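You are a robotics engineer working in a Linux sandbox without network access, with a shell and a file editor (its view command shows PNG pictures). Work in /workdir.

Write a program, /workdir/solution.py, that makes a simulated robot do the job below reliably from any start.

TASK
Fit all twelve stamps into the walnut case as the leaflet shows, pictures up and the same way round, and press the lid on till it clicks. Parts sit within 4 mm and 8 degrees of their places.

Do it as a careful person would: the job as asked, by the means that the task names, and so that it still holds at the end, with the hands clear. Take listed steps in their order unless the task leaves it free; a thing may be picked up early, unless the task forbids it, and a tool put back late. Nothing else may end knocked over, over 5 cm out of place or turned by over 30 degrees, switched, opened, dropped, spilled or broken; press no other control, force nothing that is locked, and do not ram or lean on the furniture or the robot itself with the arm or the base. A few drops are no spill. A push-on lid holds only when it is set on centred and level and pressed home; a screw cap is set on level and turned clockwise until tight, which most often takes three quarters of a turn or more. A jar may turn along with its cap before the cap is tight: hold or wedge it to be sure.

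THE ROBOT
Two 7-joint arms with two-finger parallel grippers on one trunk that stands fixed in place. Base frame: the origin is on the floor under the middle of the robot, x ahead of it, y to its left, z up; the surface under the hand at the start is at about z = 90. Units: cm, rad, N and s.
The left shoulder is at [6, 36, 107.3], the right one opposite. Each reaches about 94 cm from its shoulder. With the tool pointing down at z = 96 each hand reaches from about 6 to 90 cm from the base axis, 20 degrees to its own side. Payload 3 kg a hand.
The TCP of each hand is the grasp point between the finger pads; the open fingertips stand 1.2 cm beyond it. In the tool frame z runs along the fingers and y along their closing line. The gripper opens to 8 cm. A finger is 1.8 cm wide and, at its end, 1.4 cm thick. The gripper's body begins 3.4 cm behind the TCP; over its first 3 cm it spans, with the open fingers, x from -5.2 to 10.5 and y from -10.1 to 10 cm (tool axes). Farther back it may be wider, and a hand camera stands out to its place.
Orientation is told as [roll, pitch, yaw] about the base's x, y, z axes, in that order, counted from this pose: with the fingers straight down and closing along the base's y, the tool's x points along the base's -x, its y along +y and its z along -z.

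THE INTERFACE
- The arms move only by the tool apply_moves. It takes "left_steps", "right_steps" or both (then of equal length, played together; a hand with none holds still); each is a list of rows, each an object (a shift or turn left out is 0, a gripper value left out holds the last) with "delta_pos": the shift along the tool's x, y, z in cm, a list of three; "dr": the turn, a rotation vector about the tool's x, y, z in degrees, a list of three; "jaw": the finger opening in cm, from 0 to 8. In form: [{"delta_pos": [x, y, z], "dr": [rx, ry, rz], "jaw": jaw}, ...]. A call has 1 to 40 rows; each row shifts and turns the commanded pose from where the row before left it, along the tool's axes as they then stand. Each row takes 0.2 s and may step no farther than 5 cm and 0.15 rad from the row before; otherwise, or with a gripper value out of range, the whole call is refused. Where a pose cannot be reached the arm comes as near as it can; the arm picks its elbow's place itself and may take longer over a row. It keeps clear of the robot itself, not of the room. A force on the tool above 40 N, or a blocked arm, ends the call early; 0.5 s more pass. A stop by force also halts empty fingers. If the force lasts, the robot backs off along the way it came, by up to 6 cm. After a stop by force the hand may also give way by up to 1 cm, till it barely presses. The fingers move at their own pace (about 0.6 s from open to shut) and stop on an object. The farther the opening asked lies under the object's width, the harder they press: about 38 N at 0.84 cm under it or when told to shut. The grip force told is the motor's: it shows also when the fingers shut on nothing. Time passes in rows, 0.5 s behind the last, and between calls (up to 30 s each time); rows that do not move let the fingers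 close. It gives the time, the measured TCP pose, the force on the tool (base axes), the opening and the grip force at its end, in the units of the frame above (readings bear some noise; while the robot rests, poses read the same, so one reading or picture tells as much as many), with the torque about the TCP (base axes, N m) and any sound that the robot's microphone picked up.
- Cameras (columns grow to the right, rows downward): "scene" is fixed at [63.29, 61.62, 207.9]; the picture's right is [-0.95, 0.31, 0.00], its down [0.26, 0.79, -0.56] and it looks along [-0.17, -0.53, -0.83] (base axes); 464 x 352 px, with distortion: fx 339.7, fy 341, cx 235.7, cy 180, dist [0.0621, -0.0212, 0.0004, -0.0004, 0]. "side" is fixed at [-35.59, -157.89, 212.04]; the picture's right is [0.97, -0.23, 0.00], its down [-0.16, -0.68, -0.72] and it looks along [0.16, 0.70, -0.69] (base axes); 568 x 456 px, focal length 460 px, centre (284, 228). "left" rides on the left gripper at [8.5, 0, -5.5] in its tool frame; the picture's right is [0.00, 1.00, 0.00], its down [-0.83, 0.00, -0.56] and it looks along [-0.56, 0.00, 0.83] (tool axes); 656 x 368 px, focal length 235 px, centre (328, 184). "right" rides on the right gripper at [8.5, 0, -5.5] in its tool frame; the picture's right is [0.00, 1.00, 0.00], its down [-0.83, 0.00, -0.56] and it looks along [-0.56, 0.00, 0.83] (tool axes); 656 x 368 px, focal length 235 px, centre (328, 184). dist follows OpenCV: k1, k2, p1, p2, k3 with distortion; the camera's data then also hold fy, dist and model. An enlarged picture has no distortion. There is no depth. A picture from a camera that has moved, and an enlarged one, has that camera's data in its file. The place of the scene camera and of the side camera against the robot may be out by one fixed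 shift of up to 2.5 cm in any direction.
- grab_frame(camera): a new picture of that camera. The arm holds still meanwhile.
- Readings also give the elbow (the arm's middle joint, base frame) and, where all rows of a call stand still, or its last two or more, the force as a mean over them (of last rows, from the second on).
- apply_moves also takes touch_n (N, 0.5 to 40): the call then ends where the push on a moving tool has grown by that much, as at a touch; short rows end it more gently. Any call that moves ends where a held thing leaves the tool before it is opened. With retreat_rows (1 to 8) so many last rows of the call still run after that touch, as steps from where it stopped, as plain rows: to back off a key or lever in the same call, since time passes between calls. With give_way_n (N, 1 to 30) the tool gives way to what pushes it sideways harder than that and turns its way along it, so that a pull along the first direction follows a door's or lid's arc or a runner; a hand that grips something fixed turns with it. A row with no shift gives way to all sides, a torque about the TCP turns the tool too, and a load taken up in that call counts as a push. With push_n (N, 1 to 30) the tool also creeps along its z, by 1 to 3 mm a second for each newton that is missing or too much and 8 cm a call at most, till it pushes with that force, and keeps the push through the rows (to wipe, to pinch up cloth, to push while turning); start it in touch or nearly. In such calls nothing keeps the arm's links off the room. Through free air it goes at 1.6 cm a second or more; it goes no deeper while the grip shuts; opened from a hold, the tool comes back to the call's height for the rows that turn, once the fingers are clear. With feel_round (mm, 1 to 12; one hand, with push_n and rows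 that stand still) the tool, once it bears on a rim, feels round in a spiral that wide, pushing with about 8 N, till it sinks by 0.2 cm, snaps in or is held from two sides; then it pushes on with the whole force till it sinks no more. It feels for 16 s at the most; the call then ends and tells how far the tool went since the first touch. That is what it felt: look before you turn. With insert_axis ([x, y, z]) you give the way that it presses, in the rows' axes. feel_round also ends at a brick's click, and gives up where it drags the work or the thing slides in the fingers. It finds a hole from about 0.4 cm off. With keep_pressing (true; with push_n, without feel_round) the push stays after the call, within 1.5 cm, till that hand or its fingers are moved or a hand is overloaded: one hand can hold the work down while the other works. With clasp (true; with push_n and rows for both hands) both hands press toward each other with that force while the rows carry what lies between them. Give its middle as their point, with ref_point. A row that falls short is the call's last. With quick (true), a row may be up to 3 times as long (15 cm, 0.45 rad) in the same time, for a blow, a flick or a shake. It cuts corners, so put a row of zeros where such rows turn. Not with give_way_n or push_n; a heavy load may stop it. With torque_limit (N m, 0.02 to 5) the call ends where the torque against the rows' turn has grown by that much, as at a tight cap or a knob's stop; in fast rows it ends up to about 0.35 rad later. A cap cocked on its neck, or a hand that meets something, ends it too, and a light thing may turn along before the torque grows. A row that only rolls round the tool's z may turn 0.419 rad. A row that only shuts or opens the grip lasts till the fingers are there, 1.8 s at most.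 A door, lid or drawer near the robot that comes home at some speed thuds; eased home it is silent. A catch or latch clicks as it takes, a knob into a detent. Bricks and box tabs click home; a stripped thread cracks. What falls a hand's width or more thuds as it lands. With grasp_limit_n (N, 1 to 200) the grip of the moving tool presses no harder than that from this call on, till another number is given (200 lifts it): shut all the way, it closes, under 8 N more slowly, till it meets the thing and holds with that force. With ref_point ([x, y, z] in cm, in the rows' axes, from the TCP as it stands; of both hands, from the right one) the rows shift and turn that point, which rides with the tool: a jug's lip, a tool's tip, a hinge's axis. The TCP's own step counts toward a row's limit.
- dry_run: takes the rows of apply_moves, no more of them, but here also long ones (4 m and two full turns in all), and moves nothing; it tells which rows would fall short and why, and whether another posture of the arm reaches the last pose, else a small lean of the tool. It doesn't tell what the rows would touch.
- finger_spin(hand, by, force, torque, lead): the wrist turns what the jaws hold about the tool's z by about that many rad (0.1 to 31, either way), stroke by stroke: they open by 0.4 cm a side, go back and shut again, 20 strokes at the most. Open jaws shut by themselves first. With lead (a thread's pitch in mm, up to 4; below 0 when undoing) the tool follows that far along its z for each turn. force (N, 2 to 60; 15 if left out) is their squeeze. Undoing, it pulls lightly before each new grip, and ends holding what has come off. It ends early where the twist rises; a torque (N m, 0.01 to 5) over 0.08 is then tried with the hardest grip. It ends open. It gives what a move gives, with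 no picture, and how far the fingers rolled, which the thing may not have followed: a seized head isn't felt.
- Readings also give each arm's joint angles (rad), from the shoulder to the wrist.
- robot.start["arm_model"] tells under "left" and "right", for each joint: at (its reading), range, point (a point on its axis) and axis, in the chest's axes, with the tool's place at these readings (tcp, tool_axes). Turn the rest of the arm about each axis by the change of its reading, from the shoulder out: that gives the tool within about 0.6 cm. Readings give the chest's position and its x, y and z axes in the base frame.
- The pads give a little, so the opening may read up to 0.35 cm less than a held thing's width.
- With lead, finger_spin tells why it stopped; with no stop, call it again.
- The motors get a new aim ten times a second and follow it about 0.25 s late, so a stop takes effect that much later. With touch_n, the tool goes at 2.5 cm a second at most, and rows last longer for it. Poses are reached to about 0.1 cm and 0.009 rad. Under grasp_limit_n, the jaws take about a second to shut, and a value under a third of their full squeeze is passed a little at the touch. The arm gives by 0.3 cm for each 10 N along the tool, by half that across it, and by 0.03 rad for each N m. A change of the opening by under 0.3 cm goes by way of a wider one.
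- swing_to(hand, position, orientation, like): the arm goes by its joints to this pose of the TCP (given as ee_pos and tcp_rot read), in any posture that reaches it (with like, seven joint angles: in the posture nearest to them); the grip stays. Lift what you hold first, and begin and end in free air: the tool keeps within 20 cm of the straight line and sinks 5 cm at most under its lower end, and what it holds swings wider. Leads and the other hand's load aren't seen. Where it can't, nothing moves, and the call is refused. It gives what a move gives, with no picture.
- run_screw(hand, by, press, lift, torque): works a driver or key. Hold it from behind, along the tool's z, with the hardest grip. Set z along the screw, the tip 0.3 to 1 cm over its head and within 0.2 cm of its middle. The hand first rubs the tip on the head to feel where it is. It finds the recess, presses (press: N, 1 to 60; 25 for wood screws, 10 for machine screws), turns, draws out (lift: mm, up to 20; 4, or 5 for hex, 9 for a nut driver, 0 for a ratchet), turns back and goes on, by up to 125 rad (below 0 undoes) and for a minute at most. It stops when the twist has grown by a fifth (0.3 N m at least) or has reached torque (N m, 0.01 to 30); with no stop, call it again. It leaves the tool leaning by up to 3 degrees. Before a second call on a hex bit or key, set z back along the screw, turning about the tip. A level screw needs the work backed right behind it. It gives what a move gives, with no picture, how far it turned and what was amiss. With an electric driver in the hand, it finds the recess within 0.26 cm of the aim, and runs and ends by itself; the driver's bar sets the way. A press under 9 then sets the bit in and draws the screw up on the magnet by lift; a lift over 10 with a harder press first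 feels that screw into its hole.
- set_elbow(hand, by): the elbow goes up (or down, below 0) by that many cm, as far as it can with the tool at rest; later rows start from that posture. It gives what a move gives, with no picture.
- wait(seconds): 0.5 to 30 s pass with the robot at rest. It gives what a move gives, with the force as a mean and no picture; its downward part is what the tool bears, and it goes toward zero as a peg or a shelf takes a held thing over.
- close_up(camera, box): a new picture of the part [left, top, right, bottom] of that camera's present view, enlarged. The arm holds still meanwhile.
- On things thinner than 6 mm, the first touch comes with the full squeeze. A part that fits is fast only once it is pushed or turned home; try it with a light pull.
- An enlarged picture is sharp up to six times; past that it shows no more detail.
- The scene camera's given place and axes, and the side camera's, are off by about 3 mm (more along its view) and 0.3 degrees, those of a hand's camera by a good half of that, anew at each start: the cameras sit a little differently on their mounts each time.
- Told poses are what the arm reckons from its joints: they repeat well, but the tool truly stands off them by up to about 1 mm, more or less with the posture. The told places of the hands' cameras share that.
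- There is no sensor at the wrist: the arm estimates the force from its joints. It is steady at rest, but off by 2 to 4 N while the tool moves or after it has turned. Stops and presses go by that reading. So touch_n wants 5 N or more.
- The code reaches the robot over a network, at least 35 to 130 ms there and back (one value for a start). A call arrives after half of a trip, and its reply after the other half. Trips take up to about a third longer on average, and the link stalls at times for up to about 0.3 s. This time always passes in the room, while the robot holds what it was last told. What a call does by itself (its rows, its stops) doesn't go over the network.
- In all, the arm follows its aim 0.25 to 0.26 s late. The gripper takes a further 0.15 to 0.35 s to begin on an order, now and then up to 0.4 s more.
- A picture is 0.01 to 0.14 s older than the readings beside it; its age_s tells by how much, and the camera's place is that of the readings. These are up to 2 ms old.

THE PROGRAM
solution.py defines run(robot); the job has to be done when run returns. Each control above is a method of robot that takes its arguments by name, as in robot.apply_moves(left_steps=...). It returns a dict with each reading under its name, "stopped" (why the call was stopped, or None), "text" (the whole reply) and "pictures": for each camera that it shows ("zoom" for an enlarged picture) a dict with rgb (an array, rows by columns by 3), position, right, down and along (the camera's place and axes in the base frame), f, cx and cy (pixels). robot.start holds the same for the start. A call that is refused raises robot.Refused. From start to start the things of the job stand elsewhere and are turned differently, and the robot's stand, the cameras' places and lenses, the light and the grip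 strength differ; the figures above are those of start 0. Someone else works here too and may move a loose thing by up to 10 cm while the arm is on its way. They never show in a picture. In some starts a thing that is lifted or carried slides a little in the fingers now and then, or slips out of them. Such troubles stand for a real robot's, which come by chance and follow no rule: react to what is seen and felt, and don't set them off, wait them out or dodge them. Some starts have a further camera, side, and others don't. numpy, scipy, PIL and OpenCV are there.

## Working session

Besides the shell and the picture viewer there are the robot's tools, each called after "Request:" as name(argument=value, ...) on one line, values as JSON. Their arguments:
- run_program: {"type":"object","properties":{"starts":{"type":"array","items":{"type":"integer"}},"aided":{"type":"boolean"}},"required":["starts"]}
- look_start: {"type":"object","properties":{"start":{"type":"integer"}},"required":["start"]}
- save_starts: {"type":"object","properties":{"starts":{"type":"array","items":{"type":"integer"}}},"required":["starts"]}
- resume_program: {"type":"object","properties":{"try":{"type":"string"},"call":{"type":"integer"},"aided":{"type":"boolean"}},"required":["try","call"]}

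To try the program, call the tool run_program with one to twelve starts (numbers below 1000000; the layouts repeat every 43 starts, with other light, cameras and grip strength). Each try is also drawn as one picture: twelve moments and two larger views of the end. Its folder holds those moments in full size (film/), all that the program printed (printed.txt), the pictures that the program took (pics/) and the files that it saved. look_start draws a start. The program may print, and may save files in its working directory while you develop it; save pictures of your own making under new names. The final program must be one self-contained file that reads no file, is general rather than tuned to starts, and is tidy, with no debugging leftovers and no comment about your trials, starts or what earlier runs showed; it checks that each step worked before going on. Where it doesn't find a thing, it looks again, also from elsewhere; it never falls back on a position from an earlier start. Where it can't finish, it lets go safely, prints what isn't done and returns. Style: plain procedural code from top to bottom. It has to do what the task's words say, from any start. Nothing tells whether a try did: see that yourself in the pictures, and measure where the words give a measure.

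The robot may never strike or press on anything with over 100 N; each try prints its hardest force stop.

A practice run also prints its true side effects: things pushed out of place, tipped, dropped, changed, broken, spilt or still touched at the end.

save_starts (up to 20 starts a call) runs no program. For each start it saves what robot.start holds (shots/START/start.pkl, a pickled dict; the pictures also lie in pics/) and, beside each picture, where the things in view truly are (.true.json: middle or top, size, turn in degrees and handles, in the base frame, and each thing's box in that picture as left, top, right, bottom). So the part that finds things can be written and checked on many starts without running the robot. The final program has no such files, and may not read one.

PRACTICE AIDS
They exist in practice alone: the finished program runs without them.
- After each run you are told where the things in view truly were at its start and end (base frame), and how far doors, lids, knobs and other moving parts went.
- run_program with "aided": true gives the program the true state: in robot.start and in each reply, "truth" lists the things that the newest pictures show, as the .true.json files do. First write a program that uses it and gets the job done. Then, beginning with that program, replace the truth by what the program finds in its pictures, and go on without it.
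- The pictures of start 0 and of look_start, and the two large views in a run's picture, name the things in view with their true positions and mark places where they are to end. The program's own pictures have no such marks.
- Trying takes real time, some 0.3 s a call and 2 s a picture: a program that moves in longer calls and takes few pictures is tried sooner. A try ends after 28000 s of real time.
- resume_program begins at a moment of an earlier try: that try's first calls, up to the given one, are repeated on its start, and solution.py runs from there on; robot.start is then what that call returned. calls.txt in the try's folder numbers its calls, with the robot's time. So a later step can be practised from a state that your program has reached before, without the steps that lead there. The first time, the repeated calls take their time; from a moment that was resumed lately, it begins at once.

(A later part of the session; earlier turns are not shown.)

```bash
cd /workdir/dev && cat src/00_head.py src/10_geom.py src/20_models.py src/30_vision.py
```

```text
"""Fit the twelve stamps into the walnut case as the leaflet shows, then press the lid on.

Lengths are in cm and angles in rad. A pose is a 4x4 matrix, in the base frame unless
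its name says otherwise. A box is a pair of its middle's pose and its half sizes.
"""
from types import SimpleNamespace

import cv2
import numpy as np
from scipy import fft, ndimage
from scipy.spatial.transform import Rotation

# ---------------------------------------------------------------- the stamp set

# The leaflet, in the order of its steps: each stamp's middle in the case and its cell.
# The case's x runs to the right of the pictures and its y toward their tops.
LEAFLET = {
    "house": ((-5, 3), (6, 4)), "leaf": ((5, 4), (6, 2)),
    "cat": ((6, 1), (4, 4)), "bird": ((0, 3), (4, 4)),
    "tree": ((-7, -2), (2, 6)), "toadstool": ((3, 1), (2, 4)),
    "apple": ((6, -2), (4, 2)), "heart": ((-4, 0), (4, 2)),
    "flower": ((-4, -3), (4, 4)), "star": ((0, 0), (4, 2)),
    "cup": ((1, -3), (6, 4)), "cloud": ((6, -4), (4, 2)),
}
# How far each stamp is nudged from its middle, up to its neighbours, to leave the play to those after it.
SNUG = {
    "house": (-0.08, 0.08), "leaf": (0.08, 0.08), "cat": (0.08, 0.16), "bird": (-0.16, 0.08),
    "tree": (-0.08, 0.06), "toadstool": (0.16, 0.16), "apple": (0.08, 0.24), "heart": (-0.16, 0.16),
    "flower": (-0.16, 0.1), "star": (0.0, 0.16), "cup": (-0.24, 0.1), "cloud": (-0.08, 0.08),
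}
COLOURS = {
    "house": (110, 34, 25), "leaf": (45, 72, 33), "cat": (128, 101, 22), "bird": (34, 53, 88),
    "tree": (28, 82, 73), "toadstool": (69, 44, 22), "apple": (76, 74, 67), "heart": (141, 83, 87),
    "flower": (136, 73, 17), "star": (68, 45, 83), "cloud": (29, 28, 25), "cup": (138, 129, 109),
    "cream": (150, 141, 114), "dark": (38, 33, 26), "red": (97, 29, 20), "rose": (138, 91, 80),
    "slate": (69, 64, 53), "sky": (91, 101, 114), "amber": (133, 85, 31), "peach": (147, 112, 73),
    "sage": (91, 106, 75), "green": (52, 66, 33), "gold": (128, 104, 40), "rubber": (30, 28, 25),
    "walnut": (56, 38, 26), "maple": (126, 102, 64), "felt": (122, 114, 96), "counter": (116, 90, 52),
    "dim maple": (84, 65, 38),
}
LAMPLIGHT = (150, 144, 125)
# The print on each stamp, in tenths of a mm: ellipses (x, y, rx, ry) and polygons.
# Narrow stamps repeat it once in every 2 cm, and all have a bar under it.
PRINTS = {
    "house": [("cream", [-78, 34, 78, 34, 78, -96, -78, -96]),
              ("rose", [0, 125, 104, 27, -104, 27]),
              ("slate", [-52, -4, -13, -4, -13, -44, -52, -44]),
              ("slate", [12, -23, 52, -23, 52, -96, 12, -96])],
    "leaf": [("cream", [-13, 46, -10, 17, -34, -4, -37, 20]),
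             ("cream", [75, 71, 78, 42, 54, 22, 51, 46]),
             ("cream", [-12, 5, 18, -1, 31, -27, -2, -17]),
             ("cream", [32, 17, 63, 12, 75, -13, 42, -5]),
             ("sage", [31, 58, 34, 30, 11, 9, 7, 33]),
             ("sage", [-56, -9, -26, -14, -13, -39, -46, -31])],
    "cat": [("red", [-59, 146, -17, 104, -65, 74]), ("red", [59, 146, 17, 104, 65, 74]),
            ("red", [60, -80, 105, -57, 105, -4, 127, -4, 127, -70, 70, -98]),
            ("dark", [0, -44, 71, 72]), ("dark", [0, 54, 68, 57])],
    "bird": [("sky", [-150, 61, -55, 17, -72, -35, -118, -23]),
             ("cream", [0, -11, 88, 66]), ("cream", [62, 54, 50, 50]),
             ("sky", [-16, -8, 47, 29]), ("amber", [103, 68, 149, 51, 103, 38])],
    "tree": [("cream", [0, 64, 30, 7, -30, 7]), ("cream", [0, 38, 42, -19, -42, -19]),
             ("cream", [0, 13, 53, -45, -53, -45])],
    "toadstool": [("cream", [15, -5, 20, -55, -20, -55, -15, -5]),
                  ("cream", [56, -7, -56, -7, -49, 21, -30, 43, 0, 52, 30, 43, 49, 21])],
    "apple": [("cream", [0, -3, 45, 44]), ("green", [9, 65, 42, 65, 25, 38, 1, 36])],
    "heart": [("cream", [-16, -52, -23, -34, -50, 11, -53, 36, -39, 54, -18, 58, -1, 48,
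                         7, 31, 21, 42, 46, 42, 63, 15, 48, -12, -1, -41])],
    "flower": [("cream", [-50, 66, 56, 56]), ("cream", [33, 78, 56, 56]), ("cream", [69, 3, 56, 56]),
               ("cream", [11, -54, 56, 56]), ("cream", [-64, -17, 56, 56]), ("peach", [0, 15, 31, 31])],
    "star": [("cream", [-11, 71, 15, 35, 58, 37, 32, 2, 46, -38, 5, -24, -30, -52, -27, -8,
                        -64, 17, -23, 29])],
    "cloud": [("cream", [0, 13, 36, 33]), ("cream", [-35, -3, 26, 24]),
              ("cream", [35, -3, 26, 24]), ("cream", [0, -10, 22, 21])],
    "cup": [("dark", [78, 2, 41, 39]), ("cup", [78, 2, 30, 29]),
            ("dark", [-78, 58, 78, 58, 54, -65, -54, -65]),
            ("red", [0, 60, 78, 21]), ("slate", [0, -73, 103, 16])],
}
STAMP_HEIGHT, STAMP_PLAY = 2.6, 0.08

CASE_HALF, INSIDE_HALF = np.array([8.8, 5.8]), np.array([8.04, 5.04])
FLOOR_HEIGHT, SHOULDER_HEIGHT, RIM_HEIGHT = 0.58, 1.36, 2.0
# The edges that run round the case: how far out from the inside, how high, the way across
# (outward, upward), the two colours, and the outward slopes of view that show the edge.
CASE_RINGS = [(-0.01, 0.58, (1, 1), "felt", "walnut", (-9, -0.15)),
              (0.01, 1.36, (0, 1), "walnut", "dim maple", (-9, -0.3)),
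              (0.02, 1.96, (1, 1), "dim maple", "maple", (-9, -0.3)),
              (0.02, 1.96, (1, 0), "felt", "maple", (0.05, 9)),
              (0.36, 1.93, (1, 0), "maple", "walnut", (-0.45, 0.15)),
              (0.35, 1.96, (1, 0), "maple", "dim maple", (0.15, 9)),
              (0.36, 1.37, (1, -1), "dim maple", "walnut", (0.15, 9)),
              (0.78, 1.30, (1, 1), "walnut", "counter", (-0.45, 0.0))]
LID_HEIGHT, KNOB_HEIGHT, KNOB_RADIUS = 2.3, 2.0, 1.1
# The lid's gold sprigs are the leaf's print: each one's place and its size and turn, as complex numbers.
LID_SPRIGS = [(-6.32 + 2.98j, 1.48 + 0.03j), (-3.46 + 2.76j, -1.70 - 0.51j), (-3.96 - 0.24j, -0.12 + 1.71j),
              (-6.08 + 0.06j, 1.25 - 0.41j), (-6.38 - 2.84j, -0.60 - 1.21j), (-3.45 - 2.99j, -1.40 + 0.60j)]
LEAFLET_HALF_WIDTH, LEAFLET_LENGTH, LEAFLET_SLOPE = 21.0, 33.0, 0.94

# ---------------------------------------------------------------- the robot

COUNTER_Z = 90.0
UP = np.array([0.0, 0.0, 1.0])
SIDE = {"left": 1, "right": -1}
SHOULDER, ARM_LENGTH, WRIST_OFFSET, HAND_LENGTH = np.array([6, 36, 107.3]), 71.9, 8.8, 20.7
PLAIN_POSTURE = [0, 0.4, 0, 1.8, 0, 0.8, -0.8]
FINGERS_DOWN = np.diag([-1.0, 1.0, -1.0])
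CAMERA_MOUNT = np.array([[0, -0.8277, -0.5611, 8.5], [1, 0, 0, 0], [0, -0.5611, 0.8277, -5.4], [0, 0, 0, 1]])
CAMERA_DOWN = 0.595  # the hand's lean at which its camera looks straight down
# The outline of an open finger's black tip, in tenths of a mm on a plane before the hand's camera.
TIP_OUTLINE, TIP_DEPTH = [381, 266, 486, 264, 555, 389, 488, 505, 401, 501, 382, 413, 366, 394, 356, 344], 9.5


# How unsure a pose is, along and about its axes: of a thing that lies flat, that may not, or that has fallen.
LYING = np.array([0.5, 0.5, 0.08, 0.004, 0.004, 0.15])
ASKEW = np.array([0.5, 0.5, 0.6, 0.2, 0.2, 0.15])
FALLEN = np.array([2.0, 2.0, 2.0, 0.2, 0.2, 0.2])
CARRY_Z = COUNTER_Z + 5.0

# ---------------------------------------------------------------- geometry

def make_pose(position, rotation=None):
    pose = np.eye(4)
    pose[:3, 3] = position
    if rotation is not None:
        pose[:3, :3] = rotation
    return pose


def level_pose(position, yaw):
    c, s = np.cos(yaw), np.sin(yaw)
    return make_pose(position, [[c, -s, 0], [s, c, 0], [0, 0, 1]])


def nudge(change):
    """The pose for a shift and a rotation vector, six numbers in all."""
    return make_pose(change[:3], Rotation.from_rotvec(change[3:]).as_matrix())


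def shifted(pose, by):
    return make_pose(by) @ pose


def raised(pose, by):
    return shifted(pose, (0, 0, by))


def inverse(pose):
    return make_pose(-pose[:3, :3].T @ pose[:3, 3], pose[:3, :3].T)


def carry(pose, points):
    return np.asarray(points, float) @ pose[:3, :3].T + pose[:3, 3]


def yaw_of(pose):
    return np.arctan2(-pose[0, 1], pose[1, 1])


def levelled(pose):
    return level_pose(pose[:3, 3], yaw_of(pose))


def tilt_of(pose):
    return np.arccos(np.clip(pose[2, 2], -1, 1))


def turn_of(pose):
    return Rotation.from_matrix(pose[:3, :3]).magnitude()


def wrap(angle, period=2 * np.pi):
    return (angle + period / 2) % period - period / 2


def unit(vectors):
    return vectors / (np.linalg.norm(vectors, axis=-1, keepdims=True) + 1e-12)


def grid(*axes):
    """All combinations of the axes' values, one to a row."""
    return np.stack(np.meshgrid(*axes, indexing="ij"), -1).reshape(-1, len(axes)).astype(float)


def make_box(pose, low, high):
    low, high = np.array(low, float), np.array(high, float)
    return pose @ make_pose((low + high) / 2), abs(high - low) / 2


def carry_boxes(pose, boxes):
    return [(pose @ middle, half) for middle, half in boxes]


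def swollen(boxes, margin):
    return [(pose, half + margin) for pose, half in boxes]


def lowest(boxes):
    return min(pose[2, 3] - abs(pose[2, :3]) @ half for pose, half in boxes)


def clearance(boxes, others):
    """The least gap between two sets of boxes; below 0 where they overlap."""
    if not others:
        return np.inf
    (a, a_half), (b, b_half) = [map(np.array, zip(*group)) for group in (boxes, others)]
    own, their = np.broadcast_arrays(a[:, None, :3, :3].swapaxes(2, 3), b[None, :, :3, :3].swapaxes(2, 3))
    crossed = np.cross(own[:, :, :, None], their[:, :, None]).reshape(len(a), len(b), 9, 3)
    axes = np.concatenate([own, their, unit(crossed + 1e-6)], 2).swapaxes(2, 3)
    apart = abs((a[:, None, None, :3, 3] - b[None, :, None, :3, 3]) @ axes)
    widths = a_half[:, None, None] @ abs(own @ axes) + b_half[None, :, None] @ abs(their @ axes)
    return (apart - widths).max(3).min()


def hidden(eye, points, boxes):
    """Which points have a box between them and the eye."""
    blocked = np.zeros(len(points), bool)
    for pose, half in boxes:
        start = carry(inverse(pose), eye)
        way = (points - eye) @ pose[:3, :3] + 1e-9
        a, b = (-half - start) / way, (half - start) / way
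        enter, leave = np.minimum(a, b).max(1), np.maximum(a, b).min(1)
        blocked |= (enter < leave) & (enter < 0.995) & (leave > 0)
    return blocked



# ---------------------------------------------------------------- models of the things
# A model has colour edges and the solid boxes that may hide them. Each edge is seven triples:
# a point, the directions along and across the edge, two directions from both of which it
# shows, and the colours behind and ahead of it.

def polygon(numbers):
    values = np.array(numbers, float) / 100
    if len(values) > 4:
        return values.reshape(-1, 2)
    angles = np.linspace(0, 2 * np.pi, 40, endpoint=False)
    return values[:2] + np.c_[np.cos(angles), np.sin(angles)] * values[2:]


def rectangle(half):
    return np.array([[1, 1], [-1, 1], [-1, -1], [1, -1]]) * np.asarray(half, float)


def walk(corners, z, spacing):
    """Evenly spaced points round a level polygon, its direction and its right-hand normal at each."""
    corners = np.c_[corners, np.full(len(corners), z)]
    legs = np.roll(corners, -1, 0) - corners
    ends = np.r_[0, np.cumsum(np.linalg.norm(legs, axis=1))]
    marks = np.arange(spacing / 2, ends[-1], spacing)
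    leg = np.searchsorted(ends, marks) - 1
    along = unit(legs)[leg]
    return corners[leg] + along * (marks - ends[leg])[:, None], along, np.cross(along, UP)


def stack_edges(*parts):
    return np.stack(np.broadcast_arrays(*parts), 1).astype(float)


def paint(shapes, half, ground):
    """A face's picture, with 100 pixels to the cm."""
    size = np.round(200 * half).astype(int) + 1
    face = np.full((size[1], size[0], 3), COLOURS[ground], np.uint8)
    for colour, corners in shapes:
        cv2.fillPoly(face, [np.round((corners + half) * 100).astype(np.int32)], COLOURS[colour])
    return face


def printed_edges(shapes, half, ground, spacing):
    face, edges = paint(shapes, half, ground), []
    for _, corners in shapes:
        points, along, across = walk(corners, 0, spacing)
        sides = [face[tuple(np.round(((points + d * across)[:, :2] + half) * 100).astype(int).T[::-1])]
                 for d in (-0.025, 0.025)]
        clear = np.linalg.norm(tone(sides[0]) - tone(sides[1]), axis=1) > 0.45
        edges.append(stack_edges(points, along, across, UP, UP, *sides)[clear])
    return np.vstack(edges)


def make_template(shapes, half, face_z, origin_z, yaws):
    """What a search looks for: a face at its height over the counter, turned between two yaws."""
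    face = cv2.resize(paint(shapes, half + 2, "counter"), None, fx=0.1, fy=0.1, interpolation=cv2.INTER_AREA)
    return {"looks": looks(cv2.GaussianBlur(face, (0, 0), 1.2), 0.1, COLOURS["cream"]), "half": half,
            "face_z": face_z, "origin_z": origin_z, "yaws": np.arange(*yaws, 0.5 / np.linalg.norm(half))}


def stamp_half(name):
    return (np.array(LEAFLET[name][1]) - STAMP_PLAY) / 2


def stamp_model(name):
    """A stamp, with the origin in the middle of its top."""
    half = stamp_half(name)
    count = max(LEAFLET[name][1]) // 2 if min(half) < 1 else 1
    stride = 2 * half / count * (half == half.max())
    bar = rectangle((0.8 * half[0], 0.09)) + (0, 0.2 - half[1])
    shapes = [("dark" if name in ("cat", "cup") else "cream", bar)]
    for k in np.arange(count) - (count - 1) / 2:
        shapes += [(colour, polygon(numbers) + k * stride) for colour, numbers in PRINTS[name]]
    return {"edges": printed_edges(shapes, half, name, 0.09), "solids": [],
            "template": make_template([(name, rectangle(half + 0.2)), *shapes], half - 0.1,
                                      STAMP_HEIGHT, STAMP_HEIGHT, (-np.pi, np.pi))}


def lid_model():
    """The lid, with the origin in the middle of its top, under the knob."""
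    leaves = [polygon(numbers) @ (1, 1j) for _, numbers in PRINTS["leaf"]]
    leaves = [side * (place + leaf * turn) for place, turn in LID_SPRIGS for side in (1, -1) for leaf in leaves]
    shapes = [("gold", np.c_[leaf.real, leaf.imag]) for leaf in leaves]
    return {"edges": printed_edges(shapes, CASE_HALF, "walnut", 0.2), "solids": shape_of("lid")[1:],
            "template": make_template([("walnut", rectangle(CASE_HALF)), *shapes], CASE_HALF + 0.4,
                                      LID_HEIGHT, LID_HEIGHT, (-np.pi, 0))}


def case_model():
    """The empty case, with the origin in the middle of its underside."""
    edges = []
    for beyond, z, (outward, upward), behind, ahead, (least, most) in CASE_RINGS:
        points, along, out = walk(rectangle(INSIDE_HALF + beyond), z, 0.3)
        ring = stack_edges(points, along, out * outward + UP * upward, out - least * UP, most * UP - out,
                           COLOURS[behind], COLOURS[ahead])
        edges.append(ring[(abs(points[:, :2]) < INSIDE_HALF - 0.5).any(1)])
    shapes = [("walnut", rectangle(CASE_HALF)), ("felt", rectangle(INSIDE_HALF - 0.15))]
    return {"edges": np.vstack(edges), "solids": swollen(shape_of("case")[1:], -0.37),
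            "template": make_template(shapes, CASE_HALF + 0.8, 0.7, 0, (-np.pi, 0))}


def leaflet_model():
    """The leaflet's white lower margin, with the origin in the middle of the edge that it stands on."""
    margin = [("felt", rectangle((LEAFLET_HALF_WIDTH, 2)) + (0, 2))]
    return {"template": make_template(margin, np.array([LEAFLET_HALF_WIDTH + 3, 2]), 0, 0, (-2.1, -1.05))}


def fingertip_model():
    """Both open fingertips, in the camera's frame."""
    edges = []
    for side in (1, -1):
        points, along, across = walk(polygon(TIP_OUTLINE) * (side, 1), TIP_DEPTH, 0.08)
        edges.append(stack_edges(points, along, side * across, -UP, -UP, COLOURS["rubber"], (100, 88, 66)))
    return {"edges": np.vstack(edges), "solids": []}


def shape_of(name):
    """The boxes that a thing fills, in its own frame."""
    if name == "leaflet":
        slope = nudge([0, 0, 0, LEAFLET_SLOPE, 0, 0])
        return [make_box(slope, (-LEAFLET_HALF_WIDTH - 1, -1, -20), (LEAFLET_HALF_WIDTH + 1, LEAFLET_LENGTH, 0.6))]
    if name == "lid":
        parts = [((*-CASE_HALF, -LID_HEIGHT), (*CASE_HALF, 0)),
                 ((-KNOB_RADIUS, -KNOB_RADIUS, 0), (KNOB_RADIUS, KNOB_RADIUS, KNOB_HEIGHT))]
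    elif name == "case":
        (x, y), (inner_x, inner_y) = CASE_HALF, INSIDE_HALF
        parts = [((-x, -y, 0), (x, y, FLOOR_HEIGHT))]
        parts += [((side * inner_x, -y, 0), (side * x, y, RIM_HEIGHT)) for side in (1, -1)]
        parts += [((-x, side * inner_y, 0), (x, side * y, RIM_HEIGHT)) for side in (1, -1)]
    else:
        parts = [((*-stamp_half(name), -STAMP_HEIGHT), (*stamp_half(name), 0))]
    return [make_box(np.eye(4), low, high) for low, high in parts]


COUNTER = make_box(np.eye(4), (40, -120, 80), (120, 80, COUNTER_Z))


def finger_boxes(hand_pose, opening, margin=0.0):
    boxes = []
    for side in (-1, 1):
        for x, inner, outer, top, tip in ((0.92, 0.0, 1.45, -0.9, 1.25), (1.1, 0.6, 2.7, -4.6, -0.7)):
            boxes.append(make_box(hand_pose, (-x - margin, side * (opening / 2 + inner - margin), top),
                                  (x + margin, side * (opening / 2 + outer + margin), tip + margin)))
    return boxes


def hand_boxes(hand_pose, opening):
    """The fingers, the gripper's body and the camera on its stalk."""
    return [*finger_boxes(hand_pose, opening), make_box(hand_pose, (-3.2, -10.3, -11), (3.2, 10.3, -3.6)),
            make_box(hand_pose, (-5.2, -5.2, -25), (5.2, 5.2, -6)), make_box(hand_pose, (0, -2, -9), (11, 2, -3.9))]

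# ---------------------------------------------------------------- measuring in pictures

def tone(rgb):
    """Colours on a log scale, where a shadow only adds a constant."""
    return np.log(np.asarray(rgb, np.float32) + 8)


def make_view(picture, mount, opening):
    """A hand camera's picture with the camera's and the hand's pose."""
    axes = np.c_[picture["right"], picture["down"], picture["along"]]
    told = make_pose(picture["position"], Rotation.from_matrix(axes).as_matrix())
    hand = told @ inverse(CAMERA_MOUNT)
    return {"rgb": np.asarray(picture["rgb"], np.float32), "camera": hand @ mount, "hand": hand,
            "f": picture["f"], "centre": np.array([picture["cx"], picture["cy"]]) - 0.5,
            "blinds": finger_boxes(hand, opening, 0.12)}


def project(view, points):
    local = carry(inverse(view["camera"]), points)
    return view["centre"] + view["f"] * local[..., :2] / np.maximum(local[..., 2:], 0.5)


def in_frame(view, pixels, border=3):
    return ((pixels > border) & (pixels < np.array(view["rgb"].shape[1::-1]) - 1 - border)).all(-1)


def in_sight(view, points, boxes=()):
    return in_frame(view, project(view, points)) & ~hidden(view["camera"][:3, 3], points, [*view["blinds"], *boxes])


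def sample(image, pixels):
    return cv2.remap(image, pixels.astype(np.float32), None, cv2.INTER_LINEAR, borderMode=cv2.BORDER_REPLICATE)


def visible_edges(view, model, pose, boxes):
    """The edges of a model that show, with their pixels, their normals in the picture and the pixels to a cm."""
    edges = model["edges"]
    points = carry(pose, edges[:, 0])
    to_eye = carry(inverse(pose), view["camera"][:3, 3]) - edges[:, :1]
    keep = ((edges[:, 3:5] * to_eye).sum(2) > 0).all(1)
    keep &= in_sight(view, points, [*boxes, *carry_boxes(pose, model["solids"])])
    edges, points = edges[keep], points[keep]
    pixels = project(view, points)
    along, across = [project(view, points + 0.05 * edges[:, k] @ pose[:3, :3].T) - pixels for k in (1, 2)]
    normal = unit(along)[:, ::-1] * (1, -1)
    normal *= np.sign((normal * across).sum(1, keepdims=True))
    return edges, pixels, normal, view["f"] / carry(inverse(view["camera"]), points)[:, 2]


def likeness(change, edges):
    """How well changes of tone, a row of them for each edge, agree with the change across that edge."""
    expected = tone(edges[:, 6:]) - tone(edges[:, 5:6])
    agreement = (change * unit(expected)).sum(2)
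    stray = np.linalg.norm(change - agreement[..., None] * unit(expected), axis=2)
    return (agreement - 0.7 * stray) / np.linalg.norm(expected, axis=2)


def match_edges(view, model, pose, reach, boxes):
    """Seek each visible edge of the model up to `reach` to either side of where the pose puts it.

    Gives the number of visible edges and, for those found, rows of the model's point, the
    picture's normal, the found pixel and the pixels to a cm.
    """
    edges, pixels, normal, zoom = visible_edges(view, model, pose, boxes)
    if len(edges) < 4:
        return 0, np.zeros((0, 8))
    span = np.maximum(reach * zoom, 1.6)
    steps = np.arange(-np.ceil(span.max()) - 5, np.ceil(span.max()) + 5.1, 0.5)
    line = pixels[:, None] + steps[:, None] * normal[:, None]
    profile = sum(sample(view["rgb"], line + k * normal[:, None, ::-1] * (1, -1)) for k in (-0.8, 0, 0.8)) / 3

    # The likeliest place is where the colour changes in the way that the model says.
    shades = tone(profile)
    score = likeness(np.roll(shades, -3, 1) - np.roll(shades, 3, 1), edges)
    score *= np.where(abs(steps) <= span[:, None], 1 - 0.3 * (steps / span[:, None]) ** 2, 0)
    best = steps[score.argmax(1)]

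    # The exact place is the middle of the slope there.
    contrast = (profile * unit(edges[:, 6] - edges[:, 5])[:, None]).sum(2)
    slope = np.maximum(np.gradient(contrast, axis=1), 0) ** 2 + 1e-9
    for _ in range(4):
        weight = slope * np.exp(-0.5 * ((steps - best[:, None]) / 1.1) ** 2)
        best = (weight * steps).sum(1) / weight.sum(1)
    found = score.max(1) > 0.16
    return len(edges), np.c_[edges[:, 0], normal, pixels + best[:, None] * normal, zoom][found]


def edge_misfits(view, matches, pose):
    """How far found edges lie from the model's (cm), and how a nudge of the pose changes that."""
    to_camera = inverse(view["camera"]) @ pose
    local = carry(to_camera, matches[:, :3])
    normal, ray = matches[:, 3:5], local[:, :2] / local[:, 2:]
    misfit = ((matches[:, 5:7] - view["centre"] - view["f"] * ray) * normal).sum(1) / matches[:, 7]
    pull = np.c_[normal, -(normal * ray).sum(1)] @ to_camera[:3, :3]
    return misfit, np.c_[pull, np.cross(matches[:, :3], pull)]


def fit(views, model, guess, doubt, reach=0.3, boxes=()):
    """Refine a pose by the model's edges. `doubt` is how unsure the guess is, along and about its axes.

    Gives the pose, the share of visible edges that agree, the share that is visible, and how
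    unsure the pose still is.
    """
    pose, prior = guess, np.diag(1 / np.square(doubt))
    reaches = [r for r in (1.0, 0.6, 0.4, 0.25, 0.15) if r < reach]
    for reach in [reach, *reaches, 0.09, 0.06]:
        counts, matches = zip(*[match_edges(view, model, pose, reach, boxes) for view in views])
        noise = 0.012 + 0.3 / np.vstack(matches)[:, 7]
        if len(noise) < 12:
            return {"pose": guess, "match": 0.0, "seen": max(counts) / len(model["edges"]), "doubt": doubt}
        for slack in reach * np.array([0.6, 0.4, 0.25, 0.15]):
            misfit, pull = map(np.concatenate, zip(*[edge_misfits(v, m, pose) for v, m in zip(views, matches)]))
            weight = 1 / (1 + (misfit / np.maximum(slack, 2 * noise)) ** 2) ** 2 / (1.5 * noise) ** 2
            back = inverse(pose) @ guess
            back = np.r_[back[:3, 3], Rotation.from_matrix(back[:3, :3]).as_rotvec()]
            spread = np.linalg.inv(pull.T @ (pull * weight[:, None]) + prior)
            pose = pose @ nudge(spread @ (pull.T @ (weight * misfit) + prior @ back))
    return {"pose": pose, "match": (abs(misfit) < 2.2 * noise).sum() / sum(counts),
            "seen": max(counts) / len(model["edges"]), "doubt": np.sqrt(np.diag(spread))}


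def likely_poses(view, model, guess, spread, boxes):
    """The poses within `spread` of a guess at which the picture is most like the model's edges."""
    parts = visible_edges(view, model, guess, boxes)
    edges, _, normal, zoom = [part[::len(part) // 120 + 1] for part in parts]
    if len(edges) < 12:
        return []
    marks = np.arange(-spread, spread + 0.01, 0.1)
    changes = grid(marks, marks, [0], [0], [0], np.arange(-2, 3) * 0.12 / abs(edges[:, 0]).max())
    points = edges[:, :1] + changes[:, :3] + np.cross(changes[:, 3:], edges[:, :1])
    pixels, shades = project(view, carry(guess, points)), tone(view["rgb"])
    step = (normal * np.maximum(0.07 * zoom, 1.2)[:, None])[:, None]
    score = likeness(sample(shades, pixels + step) - sample(shades, pixels - step), edges)
    score = np.clip(score, 0, 0.5).mean(0).reshape(len(marks), len(marks), -1)
    peaks = score * (score == ndimage.maximum_filter(score, (3, 3, 9)))
    return [guess @ nudge(change) for change in changes[np.argsort(-peaks.ravel())[:3]]]


def best_fit(view, model, guess, doubt, spread, boxes=()):
    """The fit from a guess or, unless that is near perfect, the best one within `spread` of it."""
    fits = [fit([view], model, guess, doubt, 0.25, boxes)]
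    if fits[0]["match"] < 0.88:
        fits += [fit([view], model, pose, doubt, 0.15, boxes)
                 for pose in likely_poses(view, model, guess, spread, boxes)]
    return max(fits, key=lambda found: found["match"] - 0.05 * np.linalg.norm((found["pose"] - guess)[:3, 3]))


def looks(rgb, pitch, white):
    """A top view in terms that light and shadow change little: its tint plus its detail."""
    shades = tone(rgb) - tone(white)
    grey = shades.mean(2)
    detail = grey - cv2.GaussianBlur(grey, (0, 0), 0.6 / pitch)
    detail /= np.sqrt(cv2.GaussianBlur(detail ** 2, (0, 0), 0.6 / pitch) + 0.08 ** 2)
    tint = shades - grey[..., None]
    return 1.3 * tint / np.sqrt((tint ** 2).sum(2, keepdims=True) + 0.3 ** 2) + 0.58 * detail[..., None]


def search(view, template, middle, reach, slope=np.eye(4)):
    """The poses within `reach` of a place at which a template matches best, with their scores.

    The template's face lies level unless a turn is given as its `slope`.
    """
    pitch, centre = 0.22, np.array([*middle[:2], COUNTER_Z + template["face_z"]])
    ray = unit(centre - view["camera"][:3, 3])
    if ray @ slope[:3, 2] > -0.4:
        return []
    axes = slope[:2, :2] - np.outer(ray[:2] / ray[2], slope[2, :2])
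    radius = int(np.linalg.norm(template["half"]) * np.linalg.norm(axes, 2) / pitch) + 1
    size = fft.next_fast_len(2 * (int(reach / pitch) + radius), True)
    marks = (np.arange(size) - size / 2) * pitch
    points = centre + grid(marks, marks, [0]).reshape(size, size, 3)
    image = looks(sample(view["rgb"], project(view, points)), pitch, LAMPLIGHT).transpose(2, 0, 1)
    spectra = fft.rfft2(np.vstack([image, (image ** 2).sum(0, keepdims=True)]))
    marks = np.arange(radius, -radius - 1, -1) * pitch
    offsets = grid(marks, marks).reshape(len(marks), len(marks), 2) @ np.linalg.inv(axes).T
    scores = []
    for yaw in template["yaws"]:
        local = offsets @ level_pose(0, yaw)[:2, :2]
        mask = (abs(local) < template["half"]).all(2)
        face = sample(template["looks"], (local + template["half"] + 2) * 10 - 0.5).transpose(2, 0, 1) * mask
        products = spectra * fft.rfft2(np.vstack([face, mask[None]]), (size, size))
        shared, whole = fft.irfft2([products[:3].sum(0), products[3]], (size, size))[:, 2 * radius:, 2 * radius:]
        scores.append(2 * shared / (whole + (face ** 2).sum()))
    best, yaws = np.max(scores, 0), template["yaws"][np.argmax(scores, 0)]
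    points = points[radius:-radius, radius:-radius]
    peaks = (best == ndimage.maximum_filter(best, 5)) & in_frame(view, project(view, points))
    origins = points + UP * (template["origin_z"] - template["face_z"])
    return [(best[i, j], shifted(slope @ level_pose(0, yaws[i, j]), origins[i, j]))
            for i, j in np.argwhere(peaks)[np.argsort(-best[peaks])[:3]]]
```

```bash
cd /workdir/dev && cat src/40_motion.py src/50_find.py
```

```text
# ---------------------------------------------------------------- moving the hands

def hand_pose(position, yaw, lean, roll=0.0):
    """A lean over 0 raises the hand's camera and points the fingers toward the camera's side."""
    return make_pose(position, Rotation.from_euler("xyz", [roll, lean, yaw]).as_matrix() @ FINGERS_DOWN)


def hand_angles(hand, pose):
    """A hand's yaw, lean and roll, with the yaw counted within the turn of its wrist."""
    roll, lean, yaw = Rotation.from_matrix(pose[:3, :3] @ FINGERS_DOWN).as_euler("xyz")
    middle = easy_yaw(hand, pose)
    return np.array([middle + wrap(yaw - middle), lean, roll])


def easy_yaw(hand, pose):
    """The yaw at which the last joint stands in the middle of its range."""
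    out = pose[:3, 3] - HAND_LENGTH * pose[:3, 2] - SHOULDER * (1, SIDE[hand], 1)
    return np.arctan2(out[1], out[0]) - SIDE[hand] * np.pi / 4


def way_between(hand, start, goal, step):
    a, b = [np.r_[pose[:3, 3], hand_angles(hand, pose)] for pose in (start, goal)]
    count = int(max(np.linalg.norm((b - a)[:3]) / step, np.linalg.norm((b - a)[3:]) / 0.135)) + 1
    return [hand_pose(row[:3], *row[3:]) for row in np.linspace(a, b, count + 1)[1:]]


def told_pose(job, hand):
    roll, lean, yaw = job.reading[hand + "_tcp_rot"]
    return hand_pose(job.reading[hand + "_ee_pos"], yaw, lean, roll)


def move(job, hand, goals, step=4.0, jaw=None, **options):
    """Take a hand through some poses. Tells whether it got there without a stop."""
    poses = [job.aim[hand]]
    for goal in goals:
        if not np.allclose(goal, poses[-1]):
            poses += way_between(hand, poses[-1], goal, step)
    rows = []
    for before, after in zip(poses, poses[1:] + poses[-1:]):
        change = inverse(before) @ after
        rows.append({"delta_pos": change[:3, 3].tolist(),
                     "dr": Rotation.from_matrix(change[:3, :3]).as_rotvec(degrees=True).tolist()})
    if jaw is not None:
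        rows[0]["jaw"] = float(jaw)
    for first in range(0, len(rows), 40):
        job.reading = job.robot.apply_moves(**{hand + "_steps": rows[first:first + 40]}, **options)
        aim, told = poses[:first + 41][-1], told_pose(job, hand)
        miss = max(np.linalg.norm((told - aim)[:3, 3]), 12 * turn_of(inverse(aim) @ told))
        job.aim[hand] = told if job.reading["stopped"] or miss > 0.22 else aim
        if miss > 0.22: print("  MISS", six(inverse(aim) @ told), [l for l in job.reading["text"].split("\n") if "reach" in l or "row" in l])  # DEV
        if job.reading["stopped"] or miss > 0.7:
            return False
    return True


def take_view(job, hand, points=None):
    """A picture from a hand's camera, enlarged on some points if they are given."""
    if points is None:
        picture = job.robot.grab_frame(camera=hand)["pictures"][hand]
    else:
        lens = job.robot.start["pictures"][hand]
        whole = {"camera": told_pose(job, hand) @ job.mount[hand], "f": lens["f"], "centre": (lens["cx"], lens["cy"])}
        pixels, size = project(whole, points), np.array(lens["rgb"].shape[1::-1])
        low = np.clip(pixels.min(0), 0, size - 60)
        high = np.clip(pixels.max(0), low + 60, size)
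        picture = job.robot.close_up(camera=hand, box=[int(v) for v in (*low, *high)])["pictures"]["zoom"]
    return make_view(picture, job.mount[hand], job.reading[hand + "_grip_width"])


def measure_mount(picture):
    """Where a hand's camera sits on its mount, from where it sees the open fingertips."""
    view = dict(make_view(picture, CAMERA_MOUNT, 8), camera=np.eye(4), blinds=[])
    found = fit([view], fingertip_model(), np.eye(4), [1, 1, 1, 1e-4, 1e-4, 1e-4], 0.6)
    return CAMERA_MOUNT @ inverse(found["pose"]) if found["match"] > 0.5 else CAMERA_MOUNT


def spare_reach(hand, pose):
    """How much farther the arm could stretch at a pose; below 0 also where the wrist can't turn so far."""
    out = (pose[:3, 3] - SHOULDER * (1, SIDE[hand], 1)) @ pose[:3, :3] - (0, 0, HAND_LENGTH)
    stretch = np.hypot(out[2], np.linalg.norm(out[:2]) - WRIST_OFFSET)
    twist = abs(hand_angles(hand, pose)[0] - easy_yaw(hand, pose))
    return min(ARM_LENGTH - stretch, 12 * (3.0 - twist))


def within_reach(hand, pose, spare):
    inward = unit((SHOULDER * (1, SIDE[hand], 1) - pose[:3, 3]) * (1, 1, 0))
    return shifted(pose, inward * 1.2 * max(spare - spare_reach(hand, pose), 0))


def obstacles(job, without=()):
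    poses = job.poses | {name: job.poses["case"] @ pose for name, pose in job.packed.items()}
    return [box for name, pose in poses.items() if name not in without for box in carry_boxes(pose, shape_of(name))]


def route(job, hand, goal):
    """A way up, across and down to a pose that keeps the hand and its load clear of all known things."""
    start, body, least_z = job.aim[hand], hand_boxes(np.eye(4), 8), CARRY_Z + 7
    if job.held:
        body += carry_boxes(job.in_hand, shape_of(job.held))
        least_z = CARRY_Z + start[2, 3] - lowest(carry_boxes(start, body))
    things, routes = obstacles(job, [job.held]), []
    for rise, farthest in grid([0, 3, 8], [200, 82, 72]):
        z = max(least_z, min(start[2, 3], goal[2, 3])) + rise
        above = [raised(pose, max(z - pose[2, 3], 0)) for pose in (start, goal)]
        drawn_back = [shifted(pose, (farthest - pose[0, 3], 0, 0)) for pose in above if pose[0, 3] > farthest]
        stations = [above[0], *drawn_back, above[1]]
        across = [within_reach(hand, pose, 1) for a, b in zip(stations, stations[1:])
                  for pose in way_between(hand, a, b, 3)]
        room = min(clearance(carry_boxes(pose, body), things) for pose in across)
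        routes.append((room, [within_reach(hand, above[0], 0.2), *across, goal]))
        if room > 0.6:
            break
    return max(routes, key=lambda entry: entry[0])[1]


def is_wound(job, hand):
    """Whether the joints that turn an arm about its length have drifted toward their ends."""
    return (abs(np.array(job.reading[hand + "_joint angles"][:5:2])) > (1.7, 1.7, 2.3)).any()


def unwind(job, hand):
    """Bring an arm back to a plain posture, high over the counter."""
    yaw = hand_angles(hand, job.aim[hand])[0]
    move(job, hand, route(job, hand, hand_pose((68, 30 * SIDE[hand], 112), yaw, 0.1)))
    if job.reading["stopped"]:
        return
    try:
        job.reading = job.robot.swing_to(hand=hand, position=job.reading[hand + "_ee_pos"],
                                         orientation=job.reading[hand + "_tcp_rot"], like=PLAIN_POSTURE)
    except job.robot.Refused as e: print("  REFUSED", e); return  # DEV
    except job.robot.Refused:
        return
    print("  UNWOUND", job.reading[hand + "_joint angles"])  # DEV
    job.aim[hand] = told_pose(job, hand)


def travel(job, hand, goal, jaw=None):
    """Take a hand to a pose by a clear route, after the other hand has made room. Tells whether it got there."""
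    if job.at_work != hand:
        park(job)
    job.at_work = hand
    arrived = move(job, hand, route(job, hand, goal), jaw=jaw)
    if not job.reading["stopped"] and is_wound(job, hand):
        unwind(job, hand)
        arrived = False
    return arrived or not job.reading["stopped"] and move(job, hand, route(job, hand, goal))


def park(job):
    hand = job.at_work
    travel(job, hand, hand_pose((54, 68 * SIDE[hand], 109), -2.0 * SIDE[hand], 0.1))


def set_jaw(job, hand, opening, **options):
    job.reading = job.robot.apply_moves(**{hand + "_steps": [{"jaw": float(opening)}]}, **options)
    return job.reading[hand + "_grip_width"]


def look_at(job, point, distance, side=None):
    """Bring a hand's camera over a point, or to one side of it (a yaw). Gives that hand, or None."""
    options, sight = [], distance * np.array([0, -0.1 if side is None else 0.28, 1])
    for hand in SIDE:
        now = hand_angles(hand, job.aim[hand])[0]
        yaws = now + np.arange(12) * np.pi / 6 if side is None else [side]
        for yaw, more_lean in grid(yaws, [0, 0.2]):
            pose = hand_pose(0, yaw, more_lean + (CAMERA_DOWN if side is None else 0))
            pose = shifted(pose, point - carry(pose @ CAMERA_MOUNT, sight))
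            if spare_reach(hand, pose) > 2 and clearance(hand_boxes(pose, 8), obstacles(job)) > 2:
                cost = (abs(hand_angles(hand, pose)[0] - now) + 3 * (hand != job.at_work)
                        + 2 * abs(wrap(yaw - np.pi)) + 20 * more_lean)
                options.append((cost, hand, pose))
    for _, hand, pose in sorted(options, key=lambda option: option[0])[:3]:
        if travel(job, hand, pose, jaw=8):
            return hand
    return None


# ---------------------------------------------------------------- finding the things

def is_sure(found, least=0.6):
    return found["match"] > least and found["seen"] > 0.2


def corners_of(name, pose, margin):
    half = (stamp_half(name) if name in LEAFLET else CASE_HALF) + margin
    return carry(pose, np.c_[rectangle(half), np.zeros(4)])


def loose_things(job, place, reach):
    """The stamps outside their seats, and the lid, within `reach` of a place, the nearest first."""
    distances = {name: np.linalg.norm(pose[:2, 3] - place[:2]) for name, pose in job.poses.items()}
    return [name for name in sorted(distances, key=distances.get)
            if distances[name] < reach and name not in ("case", "leaflet")]


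def spot(job, hand, view, names, middle, reach):
    """Search a picture for things that lie on the counter and confirm each in an enlarged one.

    Gives the names that are still missing.
    """
    hints = [(score, name, pose) for name in names
             for score, pose in search(view, job.models[name]["template"], middle, reach)]
    missing = list(names)
    for score, name, pose in sorted(hints, key=lambda hint: -hint[0]):
        least_score, least_match = (0.4, 0.72) if name in LEAFLET else (0.55, 0.6)
        if name not in missing or score < least_score or not in_sight(view, corners_of(name, pose, -0.3)).all():
            continue
        others = obstacles(job, missing)
        if clearance(carry_boxes(pose, shape_of(name)), others) < -0.5:
            continue
        if name in LEAFLET and fit([view], job.models[name], pose, LYING)["match"] < 0.4:
            continue
        close = take_view(job, hand, corners_of(name, pose, 1.5))
        found = best_fit(close, job.models[name], pose, LYING, 1.0, others)
        print("  spot", name, round(score, 2), pose[:2, 3], found["match"], found["seen"])  # DEV
        free = fit([close], job.models[name], found["pose"], ASKEW, 0.25, others)
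        if abs(free["pose"][2, 3] - pose[2, 3]) > 0.3 or free["match"] > found["match"] + 0.04: print("     FREE", round(free["match"], 2), six(inverse(found["pose"]) @ free["pose"]), truth(name, found["pose"]))  # DEV
        if is_sure(found, least_match):
            job.poses[name] = found["pose"]
            missing.remove(name)
    return missing


def spot_askew(job, hand, view, name, middle, tilts):
    """Search a picture for a thing that has fallen: tilted, on its side or on top of others.

    It is measured from two places. Tells whether it was found.
    """
    model, hints = job.models[name], []
    for tilt in tilts:
        for way in np.linspace(0, 2 * np.pi, int(14 * np.sin(tilt)) + 1, endpoint=False):
            slope = nudge([0, 0, 0, tilt * np.cos(way), tilt * np.sin(way), 0])
            for by in grid([-10, 0, 10], [-10, 0, 10], [0]):
                hints += search(view, model["template"], middle + by, 5.5, slope)[:1]
    hints.sort(key=lambda hint: -hint[0])
    fits = [fit([view], model, pose, FALLEN, 0.4) for _, pose in hints[:24]]
    fits = sorted((found for found in fits if is_sure(found, 0.55)), key=lambda found: -found["match"])[:8]
    print("  askew", name, np.array([h[0] for h in hints[:3]]), [(round(f["match"], 2), *f["pose"][:3, 3].round(1).tolist(), round(np.degrees(tilt_of(f["pose"])))) for f in fits[:2]])  # DEV
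    if not fits:
        return False
    corners = corners_of(name, fits[0]["pose"], 2.5)
    views = [take_view(job, hand, corners)]
    fits = [best_fit(views[0], model, found["pose"], FALLEN, 0.5) for found in fits]
    fits = [found for found in fits if is_sure(found, 0.55)]
    aside = job.aim[hand][:3, :2] @ (-3, 5) * (1, 1, 0) + 2 * UP
    if not fits or not travel(job, hand, within_reach(hand, shifted(job.aim[hand], aside), 1)):
        return False
    views.append(take_view(job, hand, corners))
    found = max((fit(views, model, found["pose"], FALLEN, 0.4) for found in fits), key=lambda found: found["match"])
    print("  ASKEW", name, round(found["match"], 2), found["pose"][:3, 3], round(np.degrees(tilt_of(found["pose"]))), truth(name, found["pose"]))  # DEV
    if is_sure(found, 0.65):
        job.poses[name] = found["pose"]
    return is_sure(found, 0.65)


def survey(job, names):
    """Look along the counter, from one place after another, till the named things are found."""
    missing = list(names)
    for x, lean, offset in ((62, 0.84, 0), (74, 0.6, 10), (56, 0.84, -8)):
        for hand, y in (("left", 4), ("left", 26), ("right", -18), ("right", -42)):
            pose = hand_pose(0, np.pi + 0.008 * min(y + offset + 25, 0) + 0.008 * max(y + offset - 25, 0), lean)
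            if not travel(job, hand, shifted(pose, (x, y + offset, 125) - carry(pose, CAMERA_MOUNT[:3, 3])), jaw=8):
                continue
            view = take_view(job, hand)
            for score, pose in search(view, job.models["leaflet"]["template"], (88, y + offset), 16)[:1]:
                print("  leaflet", score, pose[:2, 3])  # DEV
                if score > job.leaflet_score:
                    job.leaflet_score, job.poses["leaflet"] = score, pose
            missing = spot(job, hand, view, missing, (76, y + offset), 30)
            if not missing and "leaflet" in job.poses:
                return True
    return False


def track(job, view, name):
    """Measure a loose thing anew where it was last seen. Tells whether it is still there."""
    doubt = ASKEW if tilt_of(job.poses[name]) > 0.03 else LYING
    found = best_fit(view, job.models[name], job.poses[name], doubt, 1.0, obstacles(job, [name]))
    print("  track", name, round(found["match"], 2), round(found["seen"], 2), (found["pose"] - job.poses[name])[:3, 3])  # DEV
    if is_sure(found):
        job.poses[name] = found["pose"]
    return is_sure(found)


def find_again(job, name):
    """Look for a thing that isn't where it was: over that place, from all sides of it, and then everywhere."""
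    place = np.r_[job.poses.pop(name)[:2, 3], COUNTER_Z + 2]
    for side in (None, 0, 2.1, -2.1, 1.05, -1.05, np.pi):
        hand = look_at(job, place, 26 if side is None else 23, side)
        if not hand:
            continue
        view = take_view(job, hand)
        strayed = [other for other in loose_things(job, place, 12) if side is None and not track(job, view, other)]
        tilts = [0, 0.25] if name not in LEAFLET else [0, 0.45, 0.85] if side is None else [0, 0.6, 1.15, np.pi / 2]
        if name not in spot(job, hand, view, [name, *strayed], place, 16):
            return True
        if name != "case" and spot_askew(job, hand, view, name, place, tilts):
            return True
    return survey(job, [name])


def find_case(job):
    """Look for the case after it has moved: by a stamp in it, if it holds one."""
    packed, job.packed = job.packed, {}
    marker = next(iter(packed), "case")
    job.poses[marker] = job.poses.pop("case")
    if not find_again(job, marker):
        return False
    case = job.poses.pop(marker) @ inverse(packed.get(marker, np.eye(4)))
    job.poses["case"], job.packed = level_pose((*case[:2, 3], COUNTER_Z), yaw_of(case)), packed
    return True


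def filled_case_model(job):
    """The case together with the stamps that are in it."""
    edges, solids = [job.models["case"]["edges"]], list(job.models["case"]["solids"])
    for name, pose in job.packed.items():
        own = job.models[name]["edges"][::2].copy()
        own[:, :5] = own[:, :5] @ pose[:3, :3].T
        own[:, 0] += pose[:3, 3]
        edges.append(own)
        solids += swollen(carry_boxes(raised(pose, -0.15), shape_of(name)), (0.2, 0.2, 0))
    return {"edges": np.vstack(edges), "solids": solids}
```

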